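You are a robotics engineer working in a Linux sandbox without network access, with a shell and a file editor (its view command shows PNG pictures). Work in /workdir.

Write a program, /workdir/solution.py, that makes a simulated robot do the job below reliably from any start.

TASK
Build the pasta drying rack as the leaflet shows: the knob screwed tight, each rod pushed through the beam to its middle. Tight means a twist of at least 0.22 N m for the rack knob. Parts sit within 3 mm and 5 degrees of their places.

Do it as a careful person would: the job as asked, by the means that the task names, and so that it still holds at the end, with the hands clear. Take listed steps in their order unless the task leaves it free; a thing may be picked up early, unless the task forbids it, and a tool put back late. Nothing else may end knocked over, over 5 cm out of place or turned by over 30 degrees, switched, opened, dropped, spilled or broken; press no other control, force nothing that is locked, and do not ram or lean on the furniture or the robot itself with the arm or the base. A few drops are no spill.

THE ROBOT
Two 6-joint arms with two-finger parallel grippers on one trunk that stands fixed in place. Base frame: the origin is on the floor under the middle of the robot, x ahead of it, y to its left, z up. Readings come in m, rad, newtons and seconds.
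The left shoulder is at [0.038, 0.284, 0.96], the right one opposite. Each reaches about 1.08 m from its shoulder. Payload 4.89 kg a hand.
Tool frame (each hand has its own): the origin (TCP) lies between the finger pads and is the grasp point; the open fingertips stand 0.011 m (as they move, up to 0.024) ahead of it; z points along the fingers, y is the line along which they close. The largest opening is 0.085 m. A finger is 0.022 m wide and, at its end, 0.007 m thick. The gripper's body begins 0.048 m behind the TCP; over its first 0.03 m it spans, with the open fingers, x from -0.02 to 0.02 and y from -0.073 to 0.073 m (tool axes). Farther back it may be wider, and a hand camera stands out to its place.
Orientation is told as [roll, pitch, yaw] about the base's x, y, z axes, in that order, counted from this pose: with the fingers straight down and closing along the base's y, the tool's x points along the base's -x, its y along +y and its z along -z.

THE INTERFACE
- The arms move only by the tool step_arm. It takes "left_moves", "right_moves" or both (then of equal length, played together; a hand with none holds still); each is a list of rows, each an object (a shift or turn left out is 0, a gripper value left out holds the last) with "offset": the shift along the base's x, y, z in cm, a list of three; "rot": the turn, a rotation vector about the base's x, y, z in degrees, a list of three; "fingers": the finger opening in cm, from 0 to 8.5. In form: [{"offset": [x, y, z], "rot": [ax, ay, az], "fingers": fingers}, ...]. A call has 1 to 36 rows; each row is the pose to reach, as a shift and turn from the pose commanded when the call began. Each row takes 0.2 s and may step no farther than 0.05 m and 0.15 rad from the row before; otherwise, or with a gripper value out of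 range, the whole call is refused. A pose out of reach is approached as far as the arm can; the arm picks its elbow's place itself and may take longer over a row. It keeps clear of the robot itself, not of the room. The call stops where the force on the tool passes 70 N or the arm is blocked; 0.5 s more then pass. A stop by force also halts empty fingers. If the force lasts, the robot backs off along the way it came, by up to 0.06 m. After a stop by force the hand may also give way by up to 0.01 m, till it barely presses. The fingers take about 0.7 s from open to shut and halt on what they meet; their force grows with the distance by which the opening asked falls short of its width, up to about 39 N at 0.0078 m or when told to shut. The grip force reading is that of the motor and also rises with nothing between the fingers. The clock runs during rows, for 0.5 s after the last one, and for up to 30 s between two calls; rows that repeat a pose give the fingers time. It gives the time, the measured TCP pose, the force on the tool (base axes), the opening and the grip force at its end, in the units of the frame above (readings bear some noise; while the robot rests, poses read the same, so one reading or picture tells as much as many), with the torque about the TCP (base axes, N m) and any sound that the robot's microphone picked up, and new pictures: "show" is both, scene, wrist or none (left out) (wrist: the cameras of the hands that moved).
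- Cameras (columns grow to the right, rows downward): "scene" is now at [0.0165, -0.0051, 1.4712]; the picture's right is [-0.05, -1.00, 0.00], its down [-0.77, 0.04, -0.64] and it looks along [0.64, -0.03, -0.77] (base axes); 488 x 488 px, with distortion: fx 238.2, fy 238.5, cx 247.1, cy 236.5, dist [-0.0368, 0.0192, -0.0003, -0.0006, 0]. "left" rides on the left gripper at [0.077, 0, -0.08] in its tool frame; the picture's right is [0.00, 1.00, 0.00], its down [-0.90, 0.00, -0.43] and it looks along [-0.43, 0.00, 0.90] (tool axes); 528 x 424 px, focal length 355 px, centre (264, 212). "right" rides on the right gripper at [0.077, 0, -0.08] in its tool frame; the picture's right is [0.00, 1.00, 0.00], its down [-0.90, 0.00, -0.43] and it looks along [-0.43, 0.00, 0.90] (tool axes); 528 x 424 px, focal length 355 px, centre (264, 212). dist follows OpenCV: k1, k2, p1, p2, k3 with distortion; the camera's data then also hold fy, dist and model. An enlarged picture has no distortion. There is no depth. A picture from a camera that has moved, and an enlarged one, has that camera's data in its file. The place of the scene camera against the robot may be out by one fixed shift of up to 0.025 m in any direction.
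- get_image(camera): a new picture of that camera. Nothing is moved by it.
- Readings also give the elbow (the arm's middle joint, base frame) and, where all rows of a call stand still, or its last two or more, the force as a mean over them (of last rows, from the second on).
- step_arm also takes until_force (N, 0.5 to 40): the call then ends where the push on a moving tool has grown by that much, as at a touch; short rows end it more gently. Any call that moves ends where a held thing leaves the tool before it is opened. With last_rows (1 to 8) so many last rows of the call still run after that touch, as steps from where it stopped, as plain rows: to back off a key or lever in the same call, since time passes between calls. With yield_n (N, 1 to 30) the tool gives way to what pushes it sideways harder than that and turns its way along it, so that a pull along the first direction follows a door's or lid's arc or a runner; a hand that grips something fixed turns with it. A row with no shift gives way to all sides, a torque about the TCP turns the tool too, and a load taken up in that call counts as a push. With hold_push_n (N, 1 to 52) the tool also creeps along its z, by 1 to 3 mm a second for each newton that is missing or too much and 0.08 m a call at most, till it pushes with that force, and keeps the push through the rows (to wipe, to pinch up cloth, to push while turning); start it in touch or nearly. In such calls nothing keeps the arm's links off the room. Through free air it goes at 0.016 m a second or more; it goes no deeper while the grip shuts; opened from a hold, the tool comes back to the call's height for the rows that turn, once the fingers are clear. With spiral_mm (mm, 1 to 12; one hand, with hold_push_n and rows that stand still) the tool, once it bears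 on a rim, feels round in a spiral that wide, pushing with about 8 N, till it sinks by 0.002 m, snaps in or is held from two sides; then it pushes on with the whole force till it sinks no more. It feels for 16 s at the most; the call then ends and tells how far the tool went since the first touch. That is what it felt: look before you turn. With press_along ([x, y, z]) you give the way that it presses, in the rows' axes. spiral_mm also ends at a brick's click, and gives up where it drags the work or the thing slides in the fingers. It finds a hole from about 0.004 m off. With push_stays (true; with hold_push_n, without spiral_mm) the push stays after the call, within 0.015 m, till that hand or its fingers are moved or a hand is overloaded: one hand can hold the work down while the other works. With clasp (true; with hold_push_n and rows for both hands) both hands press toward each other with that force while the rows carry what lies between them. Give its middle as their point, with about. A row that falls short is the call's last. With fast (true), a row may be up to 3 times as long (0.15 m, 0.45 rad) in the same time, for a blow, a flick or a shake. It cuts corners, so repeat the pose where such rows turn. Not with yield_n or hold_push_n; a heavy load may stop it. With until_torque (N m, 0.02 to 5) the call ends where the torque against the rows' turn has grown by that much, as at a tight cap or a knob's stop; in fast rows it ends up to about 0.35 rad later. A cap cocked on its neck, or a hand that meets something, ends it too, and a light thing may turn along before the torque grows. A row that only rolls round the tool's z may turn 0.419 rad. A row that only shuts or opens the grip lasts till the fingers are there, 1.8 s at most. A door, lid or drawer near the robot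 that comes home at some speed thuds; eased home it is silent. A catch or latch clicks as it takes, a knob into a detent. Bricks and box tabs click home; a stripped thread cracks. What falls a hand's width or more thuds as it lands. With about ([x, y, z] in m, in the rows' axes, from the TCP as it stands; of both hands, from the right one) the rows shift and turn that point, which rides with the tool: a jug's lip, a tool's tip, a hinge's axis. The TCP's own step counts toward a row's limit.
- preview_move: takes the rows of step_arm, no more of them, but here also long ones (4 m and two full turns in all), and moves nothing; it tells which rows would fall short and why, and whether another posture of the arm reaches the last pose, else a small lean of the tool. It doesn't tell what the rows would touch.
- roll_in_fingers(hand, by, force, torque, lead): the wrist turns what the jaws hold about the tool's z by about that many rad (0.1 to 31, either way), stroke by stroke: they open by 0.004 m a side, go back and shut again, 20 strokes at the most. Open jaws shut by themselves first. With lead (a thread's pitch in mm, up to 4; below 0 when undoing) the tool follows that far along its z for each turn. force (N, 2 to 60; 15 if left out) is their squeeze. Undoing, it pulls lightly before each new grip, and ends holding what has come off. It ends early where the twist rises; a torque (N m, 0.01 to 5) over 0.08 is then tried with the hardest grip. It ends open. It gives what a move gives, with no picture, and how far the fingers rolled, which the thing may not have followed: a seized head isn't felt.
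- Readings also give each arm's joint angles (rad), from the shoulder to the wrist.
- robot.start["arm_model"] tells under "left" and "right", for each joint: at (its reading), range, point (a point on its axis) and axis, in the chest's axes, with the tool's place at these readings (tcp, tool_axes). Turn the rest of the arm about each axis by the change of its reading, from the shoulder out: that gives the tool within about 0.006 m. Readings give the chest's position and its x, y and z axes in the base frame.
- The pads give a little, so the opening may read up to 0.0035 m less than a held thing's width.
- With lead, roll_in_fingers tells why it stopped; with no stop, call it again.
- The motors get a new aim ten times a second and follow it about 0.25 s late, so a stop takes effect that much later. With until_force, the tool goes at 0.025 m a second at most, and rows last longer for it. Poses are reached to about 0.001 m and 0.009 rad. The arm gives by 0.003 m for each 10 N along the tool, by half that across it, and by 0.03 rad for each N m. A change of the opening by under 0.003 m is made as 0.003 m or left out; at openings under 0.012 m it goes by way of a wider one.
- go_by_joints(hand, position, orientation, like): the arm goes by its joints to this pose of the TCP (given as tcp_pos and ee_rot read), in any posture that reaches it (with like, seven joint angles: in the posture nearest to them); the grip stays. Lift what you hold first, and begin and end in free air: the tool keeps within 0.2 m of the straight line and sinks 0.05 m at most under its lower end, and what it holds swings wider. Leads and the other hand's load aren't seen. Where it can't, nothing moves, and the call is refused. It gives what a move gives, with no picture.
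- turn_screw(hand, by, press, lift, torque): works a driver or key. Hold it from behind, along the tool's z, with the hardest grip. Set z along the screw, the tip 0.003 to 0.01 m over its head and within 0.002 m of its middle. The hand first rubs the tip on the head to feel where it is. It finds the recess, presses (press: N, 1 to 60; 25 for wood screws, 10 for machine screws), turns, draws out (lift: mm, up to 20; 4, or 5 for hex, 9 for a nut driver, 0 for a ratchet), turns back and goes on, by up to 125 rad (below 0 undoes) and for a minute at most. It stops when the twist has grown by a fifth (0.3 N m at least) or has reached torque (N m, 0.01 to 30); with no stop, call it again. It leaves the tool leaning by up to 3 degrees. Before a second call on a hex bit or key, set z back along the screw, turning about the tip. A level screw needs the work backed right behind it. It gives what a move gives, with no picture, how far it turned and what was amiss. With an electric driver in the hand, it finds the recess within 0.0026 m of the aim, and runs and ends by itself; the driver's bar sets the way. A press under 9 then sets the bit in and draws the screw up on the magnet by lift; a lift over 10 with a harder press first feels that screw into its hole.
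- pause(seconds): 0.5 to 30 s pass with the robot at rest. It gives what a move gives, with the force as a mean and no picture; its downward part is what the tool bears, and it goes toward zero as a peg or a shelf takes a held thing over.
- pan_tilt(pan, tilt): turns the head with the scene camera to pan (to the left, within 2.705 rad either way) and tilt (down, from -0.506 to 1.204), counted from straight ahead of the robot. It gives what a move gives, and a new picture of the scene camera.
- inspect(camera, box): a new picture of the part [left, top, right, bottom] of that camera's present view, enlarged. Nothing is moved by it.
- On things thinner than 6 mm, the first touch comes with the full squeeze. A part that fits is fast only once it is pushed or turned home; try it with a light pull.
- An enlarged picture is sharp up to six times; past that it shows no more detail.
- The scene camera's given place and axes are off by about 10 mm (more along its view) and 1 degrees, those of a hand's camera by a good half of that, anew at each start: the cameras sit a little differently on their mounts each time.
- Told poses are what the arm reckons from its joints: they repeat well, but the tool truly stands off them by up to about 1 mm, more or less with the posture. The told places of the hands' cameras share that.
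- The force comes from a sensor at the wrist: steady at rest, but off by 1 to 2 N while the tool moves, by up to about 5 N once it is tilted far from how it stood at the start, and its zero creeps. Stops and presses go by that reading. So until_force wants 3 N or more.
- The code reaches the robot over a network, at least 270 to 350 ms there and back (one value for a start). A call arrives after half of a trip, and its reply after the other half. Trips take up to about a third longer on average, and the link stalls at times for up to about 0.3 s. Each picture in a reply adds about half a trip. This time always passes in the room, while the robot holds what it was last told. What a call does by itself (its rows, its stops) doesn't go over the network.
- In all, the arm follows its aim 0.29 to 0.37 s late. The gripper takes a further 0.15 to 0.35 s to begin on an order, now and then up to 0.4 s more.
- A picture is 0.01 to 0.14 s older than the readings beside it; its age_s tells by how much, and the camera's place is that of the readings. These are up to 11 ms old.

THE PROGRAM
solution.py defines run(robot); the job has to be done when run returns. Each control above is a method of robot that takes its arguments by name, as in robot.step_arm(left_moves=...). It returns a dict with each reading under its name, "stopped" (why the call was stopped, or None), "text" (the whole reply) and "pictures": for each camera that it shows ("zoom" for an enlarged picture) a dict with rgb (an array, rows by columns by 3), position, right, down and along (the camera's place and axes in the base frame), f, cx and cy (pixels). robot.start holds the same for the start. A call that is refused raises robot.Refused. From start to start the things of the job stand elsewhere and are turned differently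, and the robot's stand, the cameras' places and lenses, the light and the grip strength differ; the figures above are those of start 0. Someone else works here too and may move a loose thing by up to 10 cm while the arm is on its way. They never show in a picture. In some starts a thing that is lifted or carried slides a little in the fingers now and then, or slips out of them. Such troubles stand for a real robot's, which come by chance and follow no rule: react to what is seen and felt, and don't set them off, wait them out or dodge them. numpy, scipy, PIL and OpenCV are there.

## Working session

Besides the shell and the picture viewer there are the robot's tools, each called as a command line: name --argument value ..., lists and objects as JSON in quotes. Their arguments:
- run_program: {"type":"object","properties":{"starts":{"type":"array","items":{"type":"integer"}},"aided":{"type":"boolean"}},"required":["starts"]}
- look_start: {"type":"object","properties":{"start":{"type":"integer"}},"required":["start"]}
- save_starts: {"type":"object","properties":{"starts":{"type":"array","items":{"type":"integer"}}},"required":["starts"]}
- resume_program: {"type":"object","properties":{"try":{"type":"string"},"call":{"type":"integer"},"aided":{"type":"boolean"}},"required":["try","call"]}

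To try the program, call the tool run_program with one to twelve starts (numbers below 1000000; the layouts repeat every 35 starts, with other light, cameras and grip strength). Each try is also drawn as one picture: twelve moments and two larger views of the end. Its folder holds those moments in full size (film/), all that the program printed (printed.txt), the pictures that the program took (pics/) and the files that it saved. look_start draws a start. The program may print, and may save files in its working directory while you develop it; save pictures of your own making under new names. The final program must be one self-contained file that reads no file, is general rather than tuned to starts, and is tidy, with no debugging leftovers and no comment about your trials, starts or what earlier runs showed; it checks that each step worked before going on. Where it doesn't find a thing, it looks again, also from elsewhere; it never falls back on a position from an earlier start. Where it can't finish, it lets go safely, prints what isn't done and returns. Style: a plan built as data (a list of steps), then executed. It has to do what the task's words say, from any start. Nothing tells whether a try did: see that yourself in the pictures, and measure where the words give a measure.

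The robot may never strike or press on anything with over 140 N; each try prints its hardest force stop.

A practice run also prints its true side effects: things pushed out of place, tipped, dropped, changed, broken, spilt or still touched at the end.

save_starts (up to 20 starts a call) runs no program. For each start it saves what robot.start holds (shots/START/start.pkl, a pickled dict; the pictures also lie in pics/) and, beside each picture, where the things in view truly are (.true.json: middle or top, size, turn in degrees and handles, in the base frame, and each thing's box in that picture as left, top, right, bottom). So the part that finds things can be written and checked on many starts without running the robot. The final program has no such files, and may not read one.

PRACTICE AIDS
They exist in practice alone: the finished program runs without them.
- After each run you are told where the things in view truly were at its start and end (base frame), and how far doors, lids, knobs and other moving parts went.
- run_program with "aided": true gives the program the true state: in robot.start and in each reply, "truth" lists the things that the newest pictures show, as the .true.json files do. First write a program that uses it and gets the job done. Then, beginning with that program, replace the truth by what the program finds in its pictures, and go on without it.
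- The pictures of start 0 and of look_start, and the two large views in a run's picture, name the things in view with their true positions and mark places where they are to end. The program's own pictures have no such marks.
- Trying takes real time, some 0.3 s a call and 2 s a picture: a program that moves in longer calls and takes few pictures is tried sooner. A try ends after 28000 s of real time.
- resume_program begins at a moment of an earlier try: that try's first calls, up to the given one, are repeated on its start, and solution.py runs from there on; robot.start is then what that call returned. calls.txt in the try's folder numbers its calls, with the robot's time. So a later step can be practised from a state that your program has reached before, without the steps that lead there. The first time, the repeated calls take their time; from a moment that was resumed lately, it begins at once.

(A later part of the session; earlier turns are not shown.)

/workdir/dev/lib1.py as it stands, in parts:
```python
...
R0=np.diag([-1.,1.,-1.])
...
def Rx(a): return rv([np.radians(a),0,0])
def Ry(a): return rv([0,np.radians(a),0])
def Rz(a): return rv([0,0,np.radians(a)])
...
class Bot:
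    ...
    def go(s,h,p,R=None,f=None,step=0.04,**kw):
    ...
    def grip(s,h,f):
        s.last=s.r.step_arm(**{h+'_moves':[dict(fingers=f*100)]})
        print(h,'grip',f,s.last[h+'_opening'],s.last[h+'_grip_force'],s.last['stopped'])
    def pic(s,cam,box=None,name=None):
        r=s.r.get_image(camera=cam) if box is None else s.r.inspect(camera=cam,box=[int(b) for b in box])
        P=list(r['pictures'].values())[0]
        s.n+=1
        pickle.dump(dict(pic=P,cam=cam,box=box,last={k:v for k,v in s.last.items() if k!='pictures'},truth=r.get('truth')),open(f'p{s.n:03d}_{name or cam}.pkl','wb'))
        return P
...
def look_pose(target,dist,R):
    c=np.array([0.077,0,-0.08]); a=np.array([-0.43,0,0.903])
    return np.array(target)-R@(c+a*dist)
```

run_program --starts '[0]' --aided true

```text
start 0: the program ran to its end; ended at 67 s after 47 calls; force stops 0; side effects: none; picture: runs/006_start0/film.png
truly, at the start (base frame, m): pasta rack base middle [0.76, -0.092, 0.758], turned -21.0 degrees; rack post middle [0.839, 0.074, 0.752], turned -92.0 degrees; rack beam middle [0.704, 0.268, 0.755], turned 105.0 degrees; spacer ring middle [0.847, 0.205, 0.744], turned -158.0 degrees; drying rod middle [0.841, -0.351, 0.757], turned -25.0 degrees; drying rod middle [0.878, -0.368, 0.757], turned -25.0 degrees; drying rod middle [0.914, -0.385, 0.757], turned -25.0 degrees; drying rod middle [0.95, -0.402, 0.757], turned -25.0 degrees; drying rod middle [0.986, -0.419, 0.757], turned -25.0 degrees; drying rod middle [1.022, -0.436, 0.757], turned -25.0 degrees; rack knob middle [0.796, 0.165, 0.753], turned -165.0 degrees
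truly, at the end (base frame, m): pasta rack base middle [0.741, -0.16, 0.758], turned 30.0 degrees; rack post middle [0.839, 0.074, 0.752], turned -92.0 degrees; rack beam middle [0.704, 0.268, 0.755], turned 105.0 degrees; spacer ring middle [0.847, 0.205, 0.744], turned -158.0 degrees; drying rod middle [0.841, -0.351, 0.757], turned -25.0 degrees; drying rod middle [0.878, -0.368, 0.757], turned -25.0 degrees; drying rod middle [0.914, -0.385, 0.757], turned -25.0 degrees; drying rod middle [0.95, -0.402, 0.757], turned -25.0 degrees; drying rod middle [0.986, -0.419, 0.757], turned -25.0 degrees; drying rod middle [1.022, -0.436, 0.757], turned -25.0 degrees; rack knob middle [0.796, 0.165, 0.753], turned -165.0 degrees; rod rest middle [0.932, -0.394, 0.748], turned -115.0 degrees
0.0, 0.0, 0.0]
left_wrist_force: [-0.1, -0.2, 0.0]
left_torque: [0.01, -0.01, 0.0]
left_opening: 0.0851
left_grip_force: 0.0
left_joint angles: [0.162, 0.103, 0.0, 1.597, 1.7, 1.571, 0.164]
left_elbow: [0.102, 0.406, 1.3828]
right_tcp_pos: [0.76, -0.0919, 0.7714]
right_ee_rot: [-0.002, -0.002, -0.366]
right_wrist_force: [-0.8, -0.3, 2.2]
right_torque: [0.0, 0.04, 0.01]
right_opening: 0.0851
right_grip_force: 0.1
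right_joint angles: [0.264, 0.895, 0.0, 1.248, 2.143, 1.573, 0.632]
right_elbow: [0.3779, -0.327, 1.226]
right joints allow a turn about the tool's z of: [2.443, -3.665]
chest position: [0.0001, 0.0, 0.96]
chest axes: [[1.0, 0.0, 0.0001], [0.0, 1.0, 0.0], [-0.0001, 0.0, 1.0]]
head pan, tilt: [-0.051, 0.874]
stopped in row 9 (right hand): the force on the tool changed by as much as was asked; the commanded pose now lies on the row's line, as far along as the tool got
right go [ 0.76   -0.0919  0.7714] err [-0.1 -0.1  0.1] [-0.15 -0.07  0.03] None F [0.0, -0.1, 0.5] t 51.2
right go [ 0.76   -0.0919  0.7804] err [-0.4 -0.2 -0.5] [-0.15 -0.07  0.03] None F [0.0, 0.1, -0.4] t 52.4
right grip 0 0.0641 38.0 None
right go [ 0.76   -0.0919  0.8014] err [ 0.1 -0.6 -0.5] [-0.02 -0.05 -0.03] None F [0.3, 0.0, -6.1] t 56.8
right pause [ 0.76   -0.0919  0.8014] err [ 0.  -0.6 -0.6] [-0.02 -0.05 -0.03] None F [0.1, 0.1, -5.8] t 58.6
clock: 58.6
left_tcp_pos: [0.5638, 0.2011, 1.0906]
left_ee_rot: [0.0, 0.0, 0.0]
left_wrist_force: [0.1, -0.3, 0.4]
left_mean force: [-0.07, -0.36, 0.13]
left_torque: [0.04, 0.0, 0.0]
left_opening: 0.0851
left_grip_force: 0.0
left_joint angles: [0.162, 0.103, 0.0, 1.597, 1.7, 1.571, 0.164]
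left_elbow: [0.102, 0.406, 1.3828]
right_tcp_pos: [0.76, -0.0925, 0.8008]
right_ee_rot: [0.0, -0.001, -0.367]
right_wrist_force: [0.1, 0.1, -5.8]
right_mean force: [0.18, 0.05, -5.9]
right_torque: [0.0, 0.04, 0.01]
right_opening: 0.0641
right_grip_force: 38.8
right_joint angles: [0.264, 0.857, 0.0, 1.236, 2.093, 1.573, 0.63]
right_elbow: [0.3681, -0.3301, 1.2382]
chest position: [0.0002, 0.0, 0.96]
chest axes: [[1.0, 0.0, -0.0001], [0.0, 1.0, 0.0], [0.0001, 0.0, 1.0]]
head pan, tilt: [-0.051, 0.874]
right go [ 0.74   -0.1619  0.8014] err [ 0.  -0.1  0.1] [ 0.16  0.29 -0.21] None F [0.3, 0.5, -5.4] t 61.0
right go [ 0.74   -0.1619  0.7804] err [ 0.2 -0.2 -0.1] [ 0.04  0.16 -0.21] None F [-0.5, -0.3, -3.3] t 62.5
right grip 0.085 0.0851 0.0 None
right go [ 0.74   -0.1619  0.9714] err [-0.3 -0.3 -0.7] [-0.01  0.13 -0.32] None F [0.2, -0.1, -0.6] t 66.0
```

```bash
cd /workdir; cut -c1-260 runs/006_start0/printed.txt | grep -v -E '^(left_|chest|head)'
```

```text
right go [ 0.7 -0.3  1. ] err [-0.2  0.  -0.6] [-0.17  0.17  0.  ] None F [-0.2, 0.1, 0.0] t 1.8
right pause [ 0.7 -0.3  1. ] err [-0.1  0.   0.4] [-0.11  0.    0.  ] None F [-0.4, 0.1, -0.1] t 3.1
right pause [ 0.7 -0.3  1. ] err [-0.1  0.   0.4] [-0.11  0.    0.  ] None F [-0.3, 0.0, 0.0] t 4.5
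right go [ 0.7003 -0.2997  1.0003] err [-0.4 -0.3  0.1] [-0.11  0.    0.  ] None F [-0.3, 0.0, 0.0] t 5.7
right go [ 0.7006 -0.2994  1.0006] err [-0.7 -0.6 -0.2] [-0.11  0.    0.  ] None F [-0.4, -0.1, -0.1] t 6.9
right go [ 0.701 -0.299  1.001] err [-0.1  0.2  0.3] [-0.11  0.    0.  ] None F [0.0, -0.4, 0.0] t 8.0
right go [ 0.7 -0.3  1. ] err [-0.1  0.   0.1] [-0.11  0.    0.  ] None F [0.0, -0.1, 0.1] t 9.2
right go [ 0.699 -0.301  0.999] err [-0.2  0.1  0.1] [-0.11  0.    0.  ] None F [0.1, 0.1, -0.3] t 10.4
right go [ 0.75 -0.2   0.95] err [-0.2  0.4 -0.5] [-0.16  0.16 -0.19] None F [0.0, 0.1, 0.0] t 12.7
right pause [ 0.75 -0.2   0.95] err [-0.2  0.1 -0.3] [-0.08  0.08 -0.31] None F [0.3, 0.1, 0.0] t 14.1
right pause [ 0.75 -0.2   0.95] err [-0.1  0.1 -0.3] [-0.08  0.08 -0.31] None F [-0.2, 0.1, -0.2] t 15.4
right go [ 0.7503 -0.1997  0.9503] err [-0.5 -0.2 -0.6] [-0.08  0.08 -0.31] None F [-0.2, 0.2, -0.1] t 16.6
right go [ 0.7506 -0.1994  0.9506] err [ 0.3 -0.6  0. ] [-0.08  0.08 -0.31] None F [-0.5, 0.0, -0.1] t 17.8
right go [ 0.751 -0.199  0.951] err [ 0.1 -0.1 -0.3] [-0.08  0.08 -0.31] None F [-0.4, 0.0, 0.1] t 19.0
right go [ 0.75 -0.2   0.95] err [-0.2 -0.1  0.4] [-0.08  0.08 -0.31] None F [0.2, 0.0, 0.5] t 20.1
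right go [ 0.749 -0.201  0.949] err [-0.3  0.2 -0.3] [-0.08  0.08 -0.31] None F [0.1, 0.1, -0.1] t 21.3
right go [ 0.75 -0.2   0.95] err [-0.2  0.   0.3] [-0.16 -0.19 -0.05] None F [-0.4, -1.8, 0.4] t 23.2
right pause [ 0.75 -0.2   0.95] err [-0.1  0.   0. ] [-0.16 -0.12 -0.08] None F [-0.1, -1.8, 0.1] t 24.7
right pause [ 0.75 -0.2   0.95] err [-0.1  0.   0. ] [-0.16 -0.12 -0.08] None F [-0.2, -1.9, 0.3] t 26.0
right go [ 0.7503 -0.1997  0.9503] err [-0.4 -0.3 -0.3] [-0.16 -0.12 -0.08] None F [-0.5, -1.9, 0.3] t 27.1
right go [ 0.7506 -0.1994  0.9506] err [0.3 0.2 0.3] [-0.16 -0.12 -0.08] None F [0.0, -1.9, 0.1] t 28.2
right go [ 0.751 -0.199  0.951] err [-0.1 -0.2 -0.2] [-0.16 -0.12 -0.08] None F [-0.2, -1.9, 0.0] t 29.4
right go [ 0.75 -0.2   0.95] err [-0.1 -0.3  0.2] [-0.16 -0.12 -0.08] None F [-0.1, -1.9, 0.3] t 30.6
right go [ 0.749 -0.201  0.949] err [ 0.  -0.2  0. ] [-0.16 -0.12 -0.08] None F [0.0, -1.7, 0.4] t 31.7
right go [ 0.7  -0.1   0.92] err [-0.6 -0.1 -0.2] [-0.37 -0.14 -0.09] None F [-0.1, -0.2, 0.2] t 34.1
right pause [ 0.7  -0.1   0.92] err [-0.6 -0.1 -0.2] [-0.27 -0.1  -0.09] None F [-0.1, -0.5, 0.2] t 35.4
right pause [ 0.7  -0.1   0.92] err [-0.6 -0.1 -0.2] [-0.27 -0.1  -0.09] None F [-0.1, 0.0, 0.1] t 36.7
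right go [ 0.7003 -0.0997  0.9203] err [ 0.1 -0.3 -0.3] [-0.27 -0.1  -0.09] None F [-0.1, -0.3, 0.1] t 37.9
right go [ 0.7006 -0.0994  0.9206] err [-0.3 -0.5 -0.5] [-0.27 -0.1  -0.09] None F [-0.1, -0.2, -0.1] t 39.0
right go [ 0.701 -0.099  0.921] err [ 0.4  0.3 -0.1] [ 0.04 -0.11 -0.09] None F [0.3, 0.4, 0.5] t 40.3
right go [ 0.7  -0.1   0.92] err [0.2 0.1 0. ] [ 0.19 -0.17 -0.09] None F [0.2, 0.2, 0.0] t 41.5
right go [ 0.699 -0.101  0.919] err [ 0.1  0.1 -0.1] [ 0.19 -0.17 -0.09] None F [-0.1, 0.0, 0.0] t 42.6
clock: 42.6
right_tcp_pos: [0.6991, -0.1009, 0.9189]
right_ee_rot: [0.002, -0.004, 0.365]
right_wrist_force: [-0.1, 0.0, 0.0]
right_torque: [0.0, 0.01, 0.02]
right_opening: 0.0851
right_grip_force: 0.1
right_joint angles: [0.274, 0.597, 0.0, 1.368, 1.969, 1.569, -0.091]
right_elbow: [0.2879, -0.349, 1.311]
right joints allow a turn about the tool's z of: [3.142, -2.967]
dict_keys(['stopped', 'text', 'taken', 'truth', 'pictures']) taken
{'stopped': None, 'text': 'right hand would fall short: row 1 (row 1: joint 3 at its end (1 is at the shoulder); short by 0.195 m and 0.0 rad; no clear posture reaches the last pose from here)', 'right hand would fall short': 'row 1 (row 1: joint 3 at its end 
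right go [ 0.76  -0.092  0.85 ] err [ 0.2 -0.1 -0.3] [-0.07  0.15 -0.08] None F [0.2, 0.3, -0.3] t 45.6
right go [ 0.76  -0.092  0.74 ] err [ 0.   0.1 31.4] [-0.15 -0.07  0.03] stopped in row 9 (right hand): the force on the tool changed by as much as was asked; the commanded pose now lies on the row's line, as far along as the tool got F [-0.8, -0.3, 2.2] t 50.
clock: 50.0
right_tcp_pos: [0.76, -0.0919, 0.7714]
right_ee_rot: [-0.002, -0.002, -0.366]
right_wrist_force: [-0.8, -0.3, 2.2]
right_torque: [0.0, 0.04, 0.01]
right_opening: 0.0851
right_grip_force: 0.1
right_joint angles: [0.264, 0.895, 0.0, 1.248, 2.143, 1.573, 0.632]
right_elbow: [0.3779, -0.327, 1.226]
right joints allow a turn about the tool's z of: [2.443, -3.665]
stopped in row 9 (right hand): the force on the tool changed by as much as was asked; the commanded pose now lies on the row's line, as far along as the tool got
right go [ 0.76   -0.0919  0.7714] err [-0.1 -0.1  0.1] [-0.15 -0.07  0.03] None F [0.0, -0.1, 0.5] t 51.2
right go [ 0.76   -0.0919  0.7804] err [-0.4 -0.2 -0.5] [-0.15 -0.07  0.03] None F [0.0, 0.1, -0.4] t 52.4
right grip 0 0.0641 38.0 None
right go [ 0.76   -0.0919  0.8014] err [ 0.1 -0.6 -0.5] [-0.02 -0.05 -0.03] None F [0.3, 0.0, -6.1] t 56.8
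right pause [ 0.76   -0.0919  0.8014] err [ 0.  -0.6 -0.6] [-0.02 -0.05 -0.03] None F [0.1, 0.1, -5.8] t 58.6
clock: 58.6
right_tcp_pos: [0.76, -0.0925, 0.8008]
right_ee_rot: [0.0, -0.001, -0.367]
right_wrist_force: [0.1, 0.1, -5.8]
right_mean force: [0.18, 0.05, -5.9]
right_torque: [0.0, 0.04, 0.01]
right_opening: 0.0641
right_grip_force: 38.8
right_joint angles: [0.264, 0.857, 0.0, 1.236, 2.093, 1.573, 0.63]
right_elbow: [0.3681, -0.3301, 1.2382]
right go [ 0.74   -0.1619  0.8014] err [ 0.  -0.1  0.1] [ 0.16  0.29 -0.21] None F [0.3, 0.5, -5.4] t 61.0
right go [ 0.74   -0.1619  0.7804] err [ 0.2 -0.2 -0.1] [ 0.04  0.16 -0.21] None F [-0.5, -0.3, -3.3] t 62.5
right grip 0.085 0.0851 0.0 None
right go [ 0.74   -0.1619  0.9714] err [-0.3 -0.3 -0.7] [-0.01  0.13 -0.32] None F [0.2, -0.1, -0.6] t 66.0
```

```bash
cd /workdir/dev; cat lib1.py > ../solution.py; cat >> ../solution.py <<'EOF'
def run(robot):
    b=Bot(robot)
    T={t['name']:t for t in robot.start['truth'][::-1]}
    base=np.array(T['pasta rack base']['centre']); base[2]=0.765
    b.go('right',[0.45,-0.5,1.1])
    for h,sg in (('left',1),('right',-1)):
        az=np.degrees(np.arctan2(base[1]-sg*0.42,base[0]-0.06))
        for k,(yaw,pitch,roll,dist) in enumerate(((0,-15,0,0.3),(-70,0,-20,0.3),(70,0,20,0.3),(0,-35,0,0.28),(20,-15,25,0.36),(-20,-15,-25,0.36),(0,-15,0,0.42))):
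            R=Rz(az+yaw)@Ry(pitch)@Rx(roll)@R0
            b.go(h,look_pose(base,dist,R),R)
            b.last=robot.pause(seconds=0.5)
            P=b.pic(h,name='base_'+h)
        R=Ry(20)@R0
        b.go(h,[0.68,sg*0.5,0.88],R)
        for o in (0.085,0.06,0.04,0.025,0.012):
            b.grip(h,o)
            b.last=robot.pause(seconds=0.5)
            b.pic(h,name='fing_'+h)
            if o in(0.04,0.025): b.pic(h,[132,212,396,424],name='fingz_'+h)
        b.grip(h,0.085)
        b.go(h,[0.45,sg*0.5,1.1],R0)
EOF
```

```text
(no output)
```

run_program --starts '[0,9,11,18]' --aided true

```text
start 0: the program ran to its end; ended at 120 s after 83 calls; force stops 0; side effects: none; picture: runs/007_start0/film.png
truly, at the start (base frame, m): pasta rack base middle [0.76, -0.092, 0.758], turned -21.0 degrees; rack post middle [0.839, 0.074, 0.752], turned -92.0 degrees; rack beam middle [0.704, 0.268, 0.755], turned 105.0 degrees; spacer ring middle [0.847, 0.205, 0.744], turned -158.0 degrees; drying rod middle [0.841, -0.351, 0.757], turned -25.0 degrees; drying rod middle [0.878, -0.368, 0.757], turned -25.0 degrees; drying rod middle [0.914, -0.385, 0.757], turned -25.0 degrees; drying rod middle [0.95, -0.402, 0.757], turned -25.0 degrees; drying rod middle [0.986, -0.419, 0.757], turned -25.0 degrees; drying rod middle [1.022, -0.436, 0.757], turned -25.0 degrees; rack knob middle [0.796, 0.165, 0.753], turned -165.0 degrees
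truly, at the end (base frame, m): pasta rack base middle [0.76, -0.092, 0.758], turned -21.0 degrees; rack post middle [0.839, 0.074, 0.752], turned -92.0 degrees; rack beam middle [0.704, 0.268, 0.755], turned 105.0 degrees; spacer ring middle [0.847, 0.205, 0.744], turned -158.0 degrees; drying rod middle [0.841, -0.351, 0.757], turned -25.0 degrees; drying rod middle [0.878, -0.368, 0.757], turned -25.0 degrees; drying rod middle [0.914, -0.385, 0.757], turned -25.0 degrees; drying rod middle [0.95, -0.402, 0.757], turned -25.0 degrees; drying rod middle [0.986, -0.419, 0.757], turned -25.0 degrees; drying rod middle [1.022, -0.436, 0.757], turned -25.0 degrees; rack knob middle [0.796, 0.165, 0.753], turned -165.0 degrees
right go [ 0.45 -0.5   1.1 ] err [-0.4 -0.6  0.3] [ 0.23 -0.11  0.  ] None F [0.2, 0.1, 0.0] t 1.8
left go [ 0.6796 -0.0332  0.9359] err [-0.4 -0.2 -0.6] [ 0.08 -0.07  0.12] None F [0.0, 0.2, 0.7] t 4.5
left go [ 0.8372 -0.0603  0.9444] err [-54.4   9.7  -3.2] [-2.94 -8.82 24.32] None F [-1.3, -0.4, 1.1] t 8.8
left go [ 0.7531 -0.1752  0.9444] err [-16.3  65.3  -3.7] [ -6.9    0.58 -44.66] None F [-0.4, 0.2, -0.5] t 13.7
left go [ 0.6513 -0.0125  0.8817] err [-16.6  65.5  -3.9] [ 10.2  -21.31 -38.5 ] None F [-0.2, -1.5, 2.3] t 19.0
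left go [ 0.6038 -0.1545  0.9594] err [-16.7  65.1  -3.9] [  8.59   6.29 -43.88] None F [0.0, -0.7, 0.0] t 23.1
left go [0.7722 0.0758 0.9594] err [-17.   66.1  -4.3] [-21.3  -19.27 -34.83] None F [-1.4, 0.2, 2.0] t 28.1
left go [0.6167 0.0128 1.0272] err [-16.1  66.3  -4.1] [ -1.63 -12.75 -43.32] None F [-0.7, -0.8, 1.3] t 32.1
left go [0.68 0.5  0.88] err [-16.2  66.1  -4.2] [-19.84 -11.39 -39.05] None F [-0.2, -0.5, 0.5] t 37.4
left grip 0.085 0.0851 0.1 None
left grip 0.06 0.0605 0.1 None
left grip 0.04 0.0403 0.0 None
left grip 0.025 0.0252 0.0 None
left grip 0.012 0.0123 0.1 None
left grip 0.085 0.0851 0.1 None
left go [0.45 0.5  1.1 ] err [-16.4  64.9  -3.8] [ -5.17 -11.08 -43.4 ] None F [0.0, -0.5, 0.7] t 59.9
right go [ 0.6698 -0.1343  0.9359] err [-0.2  0.6  0.1] [-0.32  0.15  0.04] None F [-0.2, -0.8, 0.1] t 63.2
right go [ 0.7692 -0.009   0.9444] err [-5.3 -5.5  0. ] [ 0.85 -1.11  3.3 ] None F [-0.4, 0.9, 0.6] t 68.3
right go [ 0.8297 -0.138   0.9444] err [-12.7   6.   -1.3] [ -2.53  -1.19 -10.97] None F [-0.1, 0.3, 0.5] t 75.1
right go [ 0.638  -0.1491  0.8817] err [-12.8   6.   -0.5] [ 5.89  1.08 -9.59] None F [0.5, -2.2, 0.5] t 80.4
right go [ 0.7398 -0.2591  0.9594] err [-13.1   5.7  -1.3] [ -1.04   3.67 -10.42] None F [-0.6, -0.9, 0.4] t 84.4
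right go [ 6.187e-01 -6.000e-04  9.594e-01] err [-12.6   5.9  -1.1] [ 2.2  -6.09 -9.48] None F [0.4, -0.2, 0.1] t 89.2
right go [ 0.5992 -0.1673  1.0272] err [-13.6   5.9  -1.4] [  2.44  -0.61 -10.82] None F [0.4, -0.7, 0.3] t 92.9
right go [ 0.68 -0.5   0.88] err [-13.2   5.5  -1.2] [ -4.62  -1.43 -10.26] None F [-0.3, 1.0, 0.4] t 97.7
right grip 0.085 0.0851 0.0 None
right grip 0.06 0.0605 0.1 None
right grip 0.04 0.04 0.0 None
right grip 0.025 0.0252 0.1 None
right grip 0.012 0.012 0.0 None
right grip 0.085 0.0851 0.2 None
right go [ 0.45 -0.5   1.1 ] err [-13.    6.1  -2.4] [ -0.85  -1.65 -11.01] None F [0.0, 0.0, 0.0] t 120.1

start 9: the program ran to its end; ended at 118 s after 83 calls; force stops 0; side effects: none; picture: runs/007_start9/film.png
truly, at the start (base frame, m): pasta rack base middle [0.778, -0.047, 0.758], turned 70.0 degrees; rack post middle [0.832, 0.109, 0.752], turned -93.0 degrees; rack beam middle [0.837, 0.164, 0.755], turned 0.0 degrees; spacer ring middle [0.907, 0.36, 0.744], turned 21.0 degrees; drying rod middle [0.693, -0.322, 0.757], turned 4.0 degrees; drying rod middle [0.733, -0.319, 0.757], turned 4.0 degrees; drying rod middle [0.773, -0.317, 0.757], turned 4.0 degrees; drying rod middle [0.813, -0.314, 0.757], turned 4.0 degrees; drying rod middle [0.853, -0.312, 0.757], turned 4.0 degrees; drying rod middle [0.893, -0.309, 0.757], turned 4.0 degrees; rack knob middle [0.76, 0.335, 0.753], turned -28.0 degrees; rod rest middle [0.793, -0.315, 0.748], turned -86.0 degrees
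truly, at the end (base frame, m): pasta rack base middle [0.778, -0.047, 0.758], turned 70.0 degrees; rack post middle [0.832, 0.109, 0.752], turned -93.0 degrees; rack beam middle [0.837, 0.164, 0.755], turned 0.0 degrees; spacer ring middle [0.907, 0.36, 0.744], turned 21.0 degrees; drying rod middle [0.693, -0.322, 0.757], turned 4.0 degrees; drying rod middle [0.733, -0.319, 0.757], turned 4.0 degrees; drying rod middle [0.773, -0.317, 0.757], turned 4.0 degrees; drying rod middle [0.813, -0.314, 0.757], turned 4.0 degrees; drying rod middle [0.853, -0.312, 0.757], turned 4.0 degrees; drying rod middle [0.893, -0.309, 0.757], turned 4.0 degrees; rack knob middle [0.76, 0.335, 0.753], turned -28.0 degrees
right go [ 0.45 -0.5   1.1 ] err [-0.6  0.8  0.1] [ 0.17 -0.23  0.  ] None F [0.9, 0.0, 0.1] t 2.2
left go [0.6945 0.0073 0.9359] err [-0.6 -0.   0.4] [ 0.18 -0.13  0.21] None F [-0.1, -0.2, 0.0] t 4.1
left go [ 0.8533 -0.0111  0.9444] err [-50.6   6.3  -3.4] [-2.31 -8.05 22.01] None F [-0.1, 0.0, 0.1] t 8.5
left go [ 0.7757 -0.1304  0.9444] err [-15.9  60.9  -3.7] [ -6.7    1.15 -43.24] None F [0.2, 0.8, -0.2] t 13.6
left go [0.6651 0.0264 0.8817] err [-16.2  61.2  -3.6] [ 11.84 -19.62 -37.25] None F [-0.3, -0.8, -0.5] t 18.8
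left go [ 0.6254 -0.118   0.9594] err [-16.7  61.4  -3.5] [  8.45   7.12 -42.31] None F [0.4, -0.3, -0.8] t 22.7
left go [0.781  0.1213 0.9594] err [-16.6  60.6  -3. ] [-19.13 -19.95 -34.22] None F [-1.3, -0.1, 0.1] t 27.4
left go [0.6292 0.0498 1.0272] err [-16.3  61.3  -3.7] [  0.08 -12.07 -41.94] None F [0.3, -0.3, -0.4] t 31.3
left go [0.68 0.5  0.88] err [-16.5  61.   -3.1] [-18.87  -9.97 -38.28] None F [-0.2, -0.5, -0.2] t 36.4
left grip 0.085 0.0852 0.1 None
left grip 0.06 0.0604 0.1 None
left grip 0.04 0.0404 0.0 None
left grip 0.025 0.0252 0.0 None
left grip 0.012 0.0124 0.0 None
left grip 0.085 0.0852 0.0 None
left go [0.45 0.5  1.1 ] err [-16.9  60.4  -3.4] [ -4.62 -10.28 -42.32] None F [0.8, -0.6, -0.2] t 58.7
right go [ 0.6896 -0.0929  0.9359] err [-0.2  0.6 -0.1] [ 0.05  0.14 -0.03] None F [0.6, -1.1, -0.3] t 62.2
right go [0.7838 0.0363 0.9444] err [-14.9 -20.3  -2.4] [ 3.12 -3.21 11.29] None F [-0.5, -0.1, 0.6] t 66.9
right go [ 0.8495 -0.0901  0.9444] err [-37.   16.6  -2.2] [ -5.53  -3.7  -31.45] None F [-2.0, -0.5, 0.3] t 73.0
right go [ 0.6585 -0.1091  0.8817] err [-36.9  16.7  -2. ] [ 16.58   2.54 -27.5 ] None F [2.3, -0.1, -2.1] t 78.2
right go [ 0.7646 -0.2148  0.9594] err [-36.9  16.7  -2.5] [ -2.67   9.79 -30.64] None F [-1.3, -0.9, -1.5] t 82.2
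right go [0.633  0.0385 0.9594] err [-37.3  16.9  -2.3] [  6.38 -17.62 -26.13] None F [2.4, -0.3, 1.0] t 86.9
right go [ 0.6205 -0.1288  1.0272] err [-37.4  16.6  -2. ] [  7.41  -2.07 -31.03] None F [1.7, -0.5, -1.1] t 90.6
right go [ 0.68 -0.5   0.88] err [-36.9  17.2  -2.3] [-13.27  -5.2  -28.71] None F [-1.6, -0.4, 0.5] t 95.7
right grip 0.085 0.0852 0.0 None
right grip 0.06 0.0604 0.1 None
right grip 0.04 0.0404 0.0 None
right grip 0.025 0.0252 0.1 None
right grip 0.012 0.0124 0.0 None
right grip 0.085 0.0852 0.1 None
right go [ 0.45 -0.5   1.1 ] err [-37.4  16.6  -2.6] [ -2.83  -5.17 -31.32] None F [0.1, -0.8, -0.3] t 118.0

start 11: the program ran to its end; ended at 121 s after 83 calls; force stops 0; side effects: none; picture: runs/007_start11/film.png
truly, at the start (base frame, m): pasta rack base middle [0.789, -0.003, 0.758], turned 63.0 degrees; rack post middle [0.841, 0.158, 0.752], turned -90.0 degrees; rack beam middle [0.844, 0.229, 0.755], turned 172.0 degrees; spacer ring middle [1.005, 0.045, 0.744], turned -158.0 degrees; drying rod middle [0.792, -0.296, 0.757], turned -6.0 degrees; drying rod middle [0.832, -0.3, 0.757], turned -6.0 degrees; drying rod middle [0.872, -0.304, 0.757], turned -6.0 degrees; drying rod middle [0.911, -0.308, 0.757], turned -6.0 degrees; drying rod middle [0.951, -0.312, 0.757], turned -6.0 degrees; drying rod middle [0.991, -0.316, 0.757], turned -6.0 degrees; rack knob middle [0.775, 0.348, 0.753], turned -53.0 degrees
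truly, at the end (base frame, m): pasta rack base middle [0.789, -0.003, 0.758], turned 63.0 degrees; rack post middle [0.841, 0.158, 0.752], turned -90.0 degrees; rack beam middle [0.844, 0.229, 0.755], turned 172.0 degrees; drying rod middle [0.792, -0.296, 0.757], turned -6.0 degrees; drying rod middle [0.832, -0.3, 0.757], turned -6.0 degrees; drying rod middle [0.872, -0.304, 0.757], turned -6.0 degrees; drying rod middle [0.911, -0.308, 0.757], turned -6.0 degrees; drying rod middle [0.951, -0.312, 0.757], turned -6.0 degrees; drying rod middle [0.991, -0.316, 0.757], turned -6.0 degrees; rack knob middle [0.775, 0.348, 0.753], turned -53.0 degrees
right go [ 0.45 -0.5   1.1 ] err [-0.7 -0.1  0. ] [ 0.11 -0.17  0.  ] None F [-0.1, 0.5, 0.5] t 2.0
left go [0.7028 0.047  0.9359] err [-0.4  0.1 -0.5] [0.05 0.09 0.22] None F [-1.0, 0.0, 0.8] t 4.4
left go [0.8624 0.0367 0.9444] err [-43.6   3.4  -2.7] [-1.58 -7.12 18.89] None F [-0.1, 0.7, 0.1] t 9.3
left go [ 0.791  -0.0864  0.9444] err [-16.9  53.1  -3.4] [ -5.97   1.14 -38.67] None F [0.8, -0.3, 0.7] t 14.8
left go [0.6725 0.0646 0.8817] err [-16.8  53.4  -3.2] [ 11.77 -16.83 -33.7 ] None F [-1.1, -0.6, 0.0] t 20.1
left go [ 0.6402 -0.0816  0.9594] err [-17.   53.6  -3.3] [  7.75   6.87 -37.88] None F [0.6, -1.6, 0.5] t 24.2
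left go [0.7835 0.1652 0.9594] err [-16.5  53.6  -3. ] [-15.77 -18.8  -30.77] None F [-2.6, 1.6, -0.6] t 29.0
left go [0.6355 0.0861 1.0272] err [-17.3  54.1  -3.3] [  1.02 -10.75 -37.61] None F [-0.2, 0.1, -0.2] t 32.9
left go [0.68 0.5  0.88] err [-16.6  53.9  -3.9] [-16.74  -8.71 -34.58] None F [-0.5, 1.1, 0.0] t 38.2
left grip 0.085 0.0853 0.0 None
left grip 0.06 0.0603 0.0 None
left grip 0.04 0.0405 0.1 None
left grip 0.025 0.0252 0.1 None
left grip 0.012 0.0125 0.0 None
left grip 0.085 0.0853 0.2 None
left go [0.45 0.5  1.1 ] err [-16.5  53.4  -3.9] [ -3.91  -8.78 -38.25] None F [-0.2, 0.4, 0.3] t 61.0
right go [ 0.7025 -0.0525  0.9359] err [-0.1  0.3 -0.5] [-0.2   0.01  0.09] None F [0.5, -0.5, 0.7] t 64.9
right go [0.7915 0.0804 0.9444] err [-23.6 -34.4  -2.8] [ 5.02 -4.72 18.12] None F [-0.6, 0.7, 0.5] t 69.5
right go [ 0.8622 -0.0432  0.9444] err [-54.2  18.   -2.6] [ -5.96  -5.88 -42.82] None F [0.4, -0.1, 0.3] t 75.0
right go [ 0.6721 -0.0699  0.8817] err [-54.3  17.3  -2.5] [ 22.07   3.11 -37.4 ] None F [0.8, 1.6, 2.2] t 80.3
right go [ 0.7824 -0.1712  0.9594] err [-54.5  18.1  -2.5] [ -3.94  11.59 -41.49] None F [1.3, -0.5, 1.2] t 84.3
right go [0.6407 0.0766 0.9594] err [-54.4  18.   -2.3] [  8.75 -24.53 -34.93] None F [-1.7, 2.6, 1.2] t 89.2
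right go [ 0.6349 -0.0911  1.0272] err [-54.4  17.5  -2.5] [  9.97  -4.06 -42.2 ] None F [0.5, 0.9, 1.0] t 93.0
right go [ 0.68 -0.5   0.88] err [-54.4  17.7  -2.1] [-18.81  -8.19 -38.45] None F [-0.4, 0.6, 0.6] t 98.1
right grip 0.085 0.0853 0.1 None
right grip 0.06 0.0603 0.1 None
right grip 0.04 0.0405 0.1 None
right grip 0.025 0.0252 0.1 None
right grip 0.012 0.0125 0.1 None
right grip 0.085 0.0853 0.0 None
right go [ 0.45 -0.5   1.1 ] err [-54.7  17.6  -3.2] [ -4.84  -8.56 -42.58] None F [0.2, 0.8, 0.1] t 121.0

start 18: the program ran to its end; ended at 119 s after 83 calls; force stops 0; side effects: none; picture: runs/007_start18/film.png
truly, at the start (base frame, m): pasta rack base middle [0.913, -0.154, 0.758], turned 158.0 degrees; rack post middle [0.875, 0.001, 0.752], turned -89.0 degrees; rack beam middle [0.94, 0.096, 0.755], turned 0.0 degrees; spacer ring middle [0.766, 0.051, 0.744], turned 162.0 degrees; drying rod middle [0.753, -0.483, 0.757], turned 22.0 degrees; drying rod middle [0.79, -0.468, 0.757], turned 22.0 degrees; drying rod middle [0.827, -0.453, 0.757], turned 22.0 degrees; drying rod middle [0.864, -0.438, 0.757], turned 22.0 degrees; drying rod middle [0.901, -0.422, 0.757], turned 22.0 degrees; drying rod middle [0.938, -0.407, 0.757], turned 22.0 degrees; rack knob middle [0.895, 0.268, 0.753], turned 72.0 degrees; rod rest middle [0.846, -0.445, 0.748], turned -68.0 degrees
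truly, at the end (base frame, m): pasta rack base middle [0.913, -0.154, 0.758], turned 158.0 degrees; rack post middle [0.875, 0.001, 0.752], turned -89.0 degrees; rack beam middle [0.94, 0.096, 0.755], turned 0.0 degrees; drying rod middle [0.753, -0.483, 0.757], turned 22.0 degrees; drying rod middle [0.79, -0.468, 0.757], turned 22.0 degrees; drying rod middle [0.827, -0.453, 0.757], turned 22.0 degrees; drying rod middle [0.864, -0.438, 0.757], turned 22.0 degrees; drying rod middle [0.901, -0.422, 0.757], turned 22.0 degrees; drying rod middle [0.938, -0.407, 0.757], turned 22.0 degrees; rack knob middle [0.895, 0.268, 0.753], turned 72.0 degrees
right go [ 0.45 -0.5   1.1 ] err [-0.5  0.   0. ] [ 0.11 -0.23  0.  ] None F [-0.2, 0.4, 0.0] t 1.9
left go [ 0.8303 -0.0984  0.9359] err [-0.2  0.6 -0.5] [-0.13  0.   -0.07] None F [-0.2, -0.1, 0.4] t 4.8
left go [ 0.9889 -0.1193  0.9444] err [-136.9   18.4   -7.7] [ -6.41 -22.03  61.37] None F [-0.5, 0.3, 0.4] t 8.1
left go [ 0.9094 -0.2374  0.9444] err [-70.8 120.4  -7.7] [-13.23 -13.94 -62.36] None F [-0.4, 0.0, 0.2] t 11.8
left go [ 0.8013 -0.0788  0.8817] err [-70.8 119.9  -7.2] [  0.86 -30.29 -57.69] None F [1.3, 0.8, 1.4] t 17.2
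left go [ 0.7593 -0.2226  0.9594] err [-70.2 120.7  -8.3] [ -1.37   2.37 -65.09] None F [-0.2, 0.7, 0.7] t 21.2
left go [0.9186 0.0142 0.9594] err [-76.  113.5  -8.4] [-40.1  -22.43 -44.09] None F [1.6, 1.7, -0.3] t 26.4
left go [ 0.7657 -0.0549  1.0272] err [-76.3 114.1  -8.6] [-14.73 -19.1  -58.83] None F [0.4, 0.3, 1.3] t 30.6
left go [0.68 0.5  0.88] err [-76.4 113.5  -8.3] [-35.1  -23.82 -47.47] None F [0.9, 0.5, 0.6] t 36.5
left grip 0.085 0.0853 0.0 None
left grip 0.06 0.0605 0.0 None
left grip 0.04 0.0403 0.0 None
left grip 0.025 0.0252 0.1 None
left grip 0.012 0.0124 0.0 None
left grip 0.085 0.0853 0.1 None
left go [0.45 0.5  1.1 ] err [-76.8 113.4  -8.5] [-16.36 -24.02 -56.69] None F [0.3, 0.9, 0.9] t 59.0
right go [ 0.8179 -0.1837  0.9359] err [-0.1  0.3 -0.1] [-0.07 -0.15 -0.05] None F [-0.5, -0.1, -0.8] t 63.5
right go [ 0.9334 -0.0731  0.9444] err [-49.  -45.9  -4.6] [ 6.51 -9.27 29.51] None F [0.0, 0.3, 0.6] t 69.0
right go [ 0.9758 -0.209   0.9444] err [-74.9  31.8  -4.7] [ -5.57  -7.71 -53.95] None F [0.0, 0.6, 0.5] t 73.6
right go [ 0.7844 -0.1941  0.8817] err [-75.   31.6  -4.2] [ 26.88  -5.86 -47.47] None F [1.2, -0.4, -0.7] t 78.9
right go [ 0.8703 -0.3168  0.9594] err [-75.3  32.   -4.8] [ -1.07  11.64 -53.59] None F [0.4, 0.5, -1.0] t 83.0
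right go [ 0.7854 -0.0443  0.9594] err [-75.3  31.8  -5. ] [  1.83 -34.56 -42.23] None F [0.9, -0.4, 0.8] t 87.8
right go [ 0.7435 -0.2068  1.0272] err [-75.4  32.   -5.1] [  9.86 -11.16 -52.47] None F [0.3, -0.2, -0.5] t 91.6
right go [ 0.68 -0.5   0.88] err [-75.2  31.4  -4.6] [-25.36 -13.39 -46.57] None F [-0.3, 0.8, 0.7] t 96.5
right grip 0.085 0.0853 0.0 None
right grip 0.06 0.0605 0.1 None
right grip 0.04 0.0403 0.0 None
right grip 0.025 0.0252 0.1 None
right grip 0.012 0.0124 0.1 None
right grip 0.085 0.0853 0.1 None
right go [ 0.45 -0.5   1.1 ] err [-75.   32.6  -5.7] [ -7.6  -13.79 -52.37] None F [0.1, 0.5, -0.2] t 119.2
```

```bash
cd /workdir; ls runs; cat > dev/pm.py <<'EOF'
import sys,pickle
from PIL import Image, ImageDraw
out=sys.argv[1]; cols=int(sys.argv[2]); sc=float(sys.argv[3]); fs=sys.argv[4:]
ims=[Image.fromarray(pickle.load(open(f,'rb'))['pic']['rgb']) if f.endswith('pkl') else Image.open(f).convert('RGB') for f in fs]
ims=[i.resize((int(i.size[0]*sc),int(i.size[1]*sc)),Image.LANCZOS) for i in ims]
w=max(i.size[0] for i in ims); h=max(i.size[1] for i in ims)
M=Image.new('RGB',(w*cols,h*((len(ims)+cols-1)//cols)))
for k,i in enumerate(ims):
    ImageDraw.Draw(i).text((2,2),fs[k].split('/')[-1],fill=(255,0,255))
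    M.paste(i,((k%cols)*w,(k//cols)*h))
M.save(out)
EOF
python3 dev/pm.py pics/m.png 4 0.85 $(ls runs/010_start18/p0*.pkl | head -16)
```

```text
002_start0
003_start0
004_start0
005_start0
006_start0
007_start0
007_start11
007_start18
007_start9ls: cannot access 'runs/010_start18/p0*.pkl': No such file or directory
Traceback (most recent call last):
  File "/workdir/dev/pm.py", line 6, in <module>
    w=max(i.size[0] for i in ims); h=max(i.size[1] for i in ims)
ValueError: max() iterable argument is empty
```

View /workdir/pics/m.png

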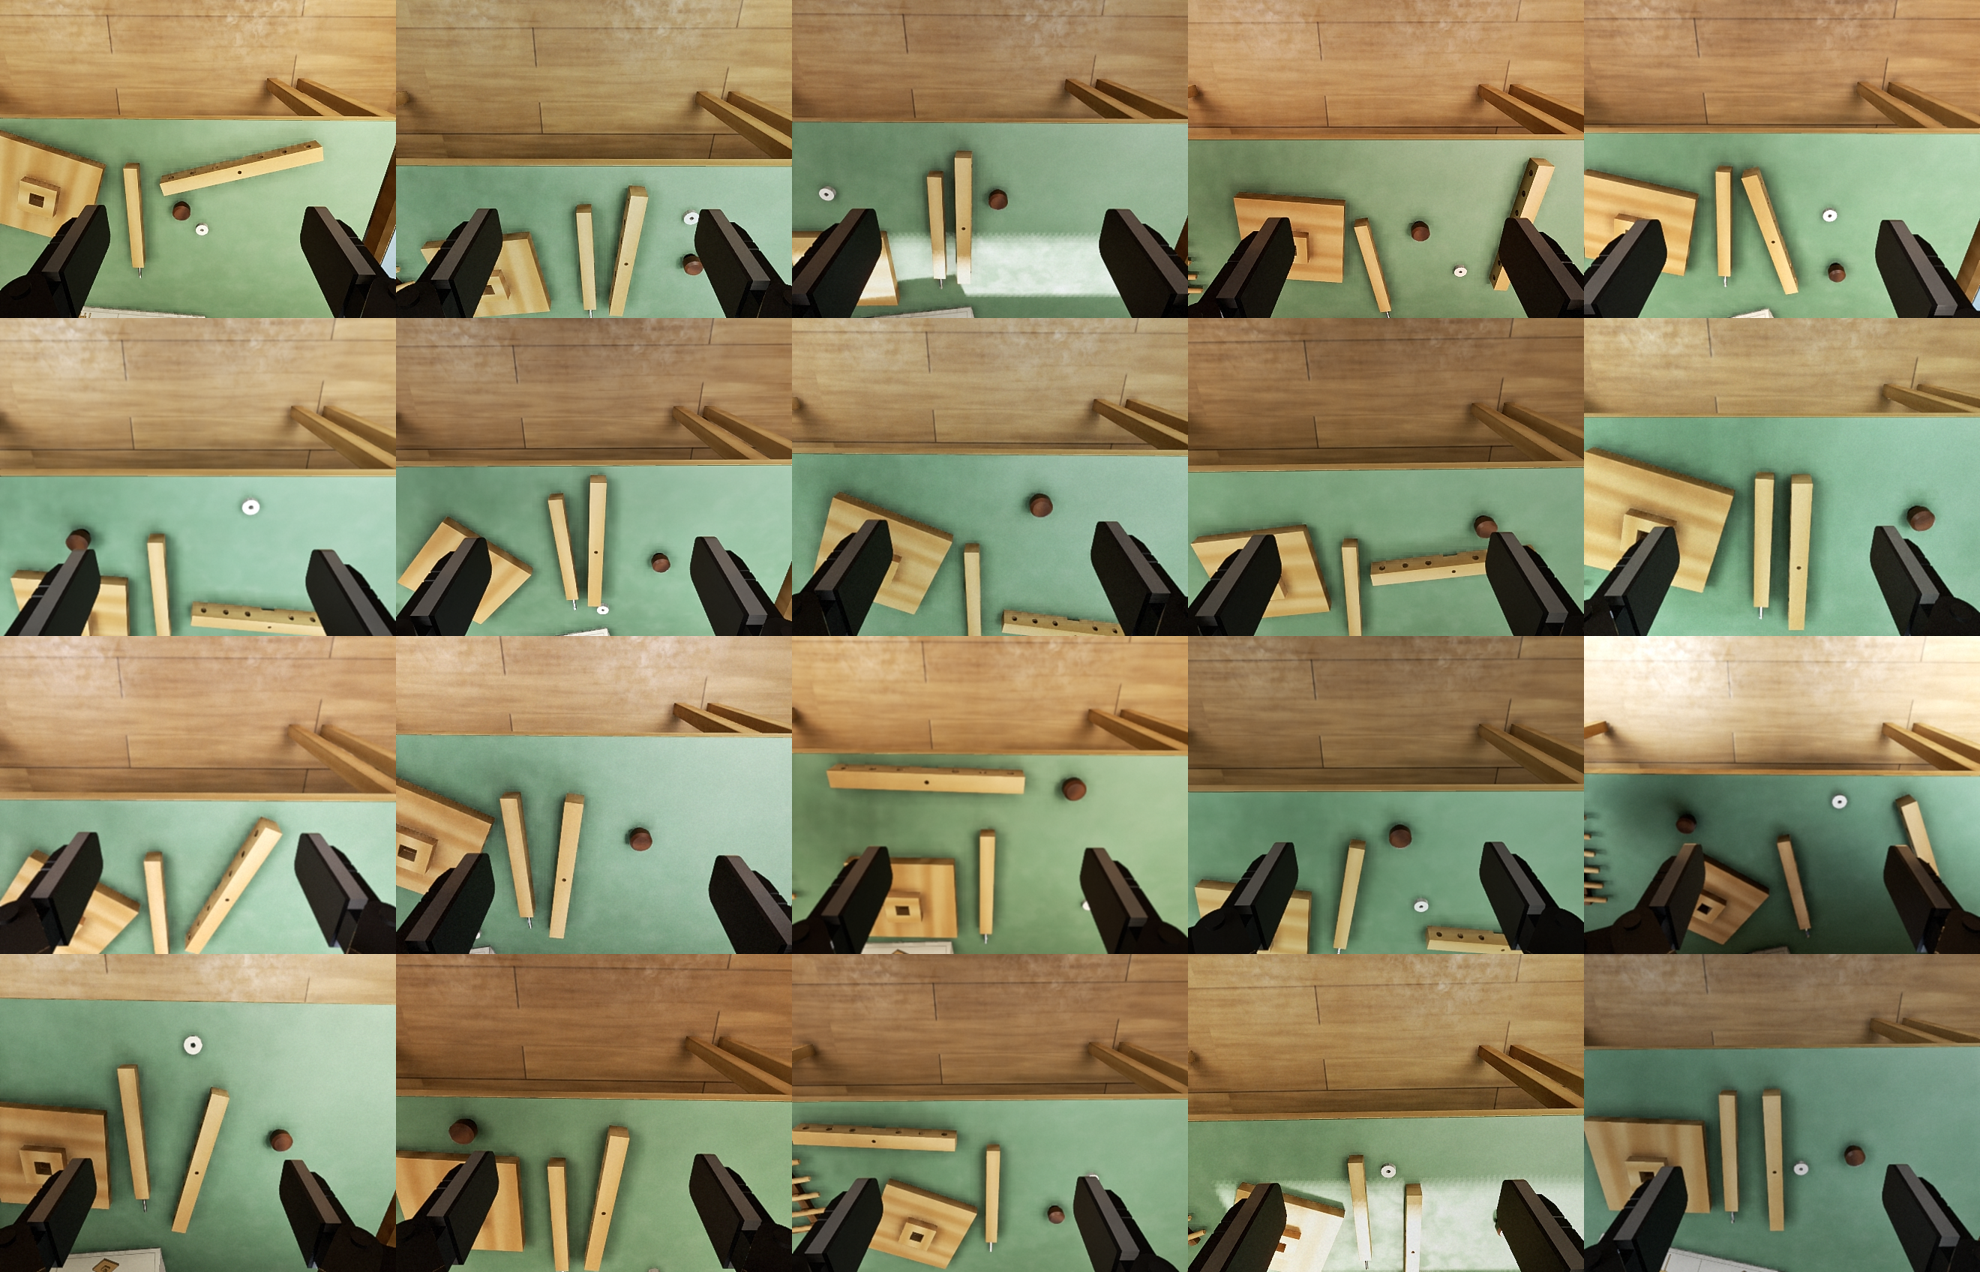

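```bash
cd /workdir; python3 dev/pm.py pics/m.png 3 1 runs/007_start18/p001*.pkl runs/007_start18/p015*.pkl runs/007_start18/p016*.pkl runs/007_start9/p008*.pkl runs/007_start9/p011*.pkl runs/007_start0/p027*.pkl
```

```text
(no output)
```

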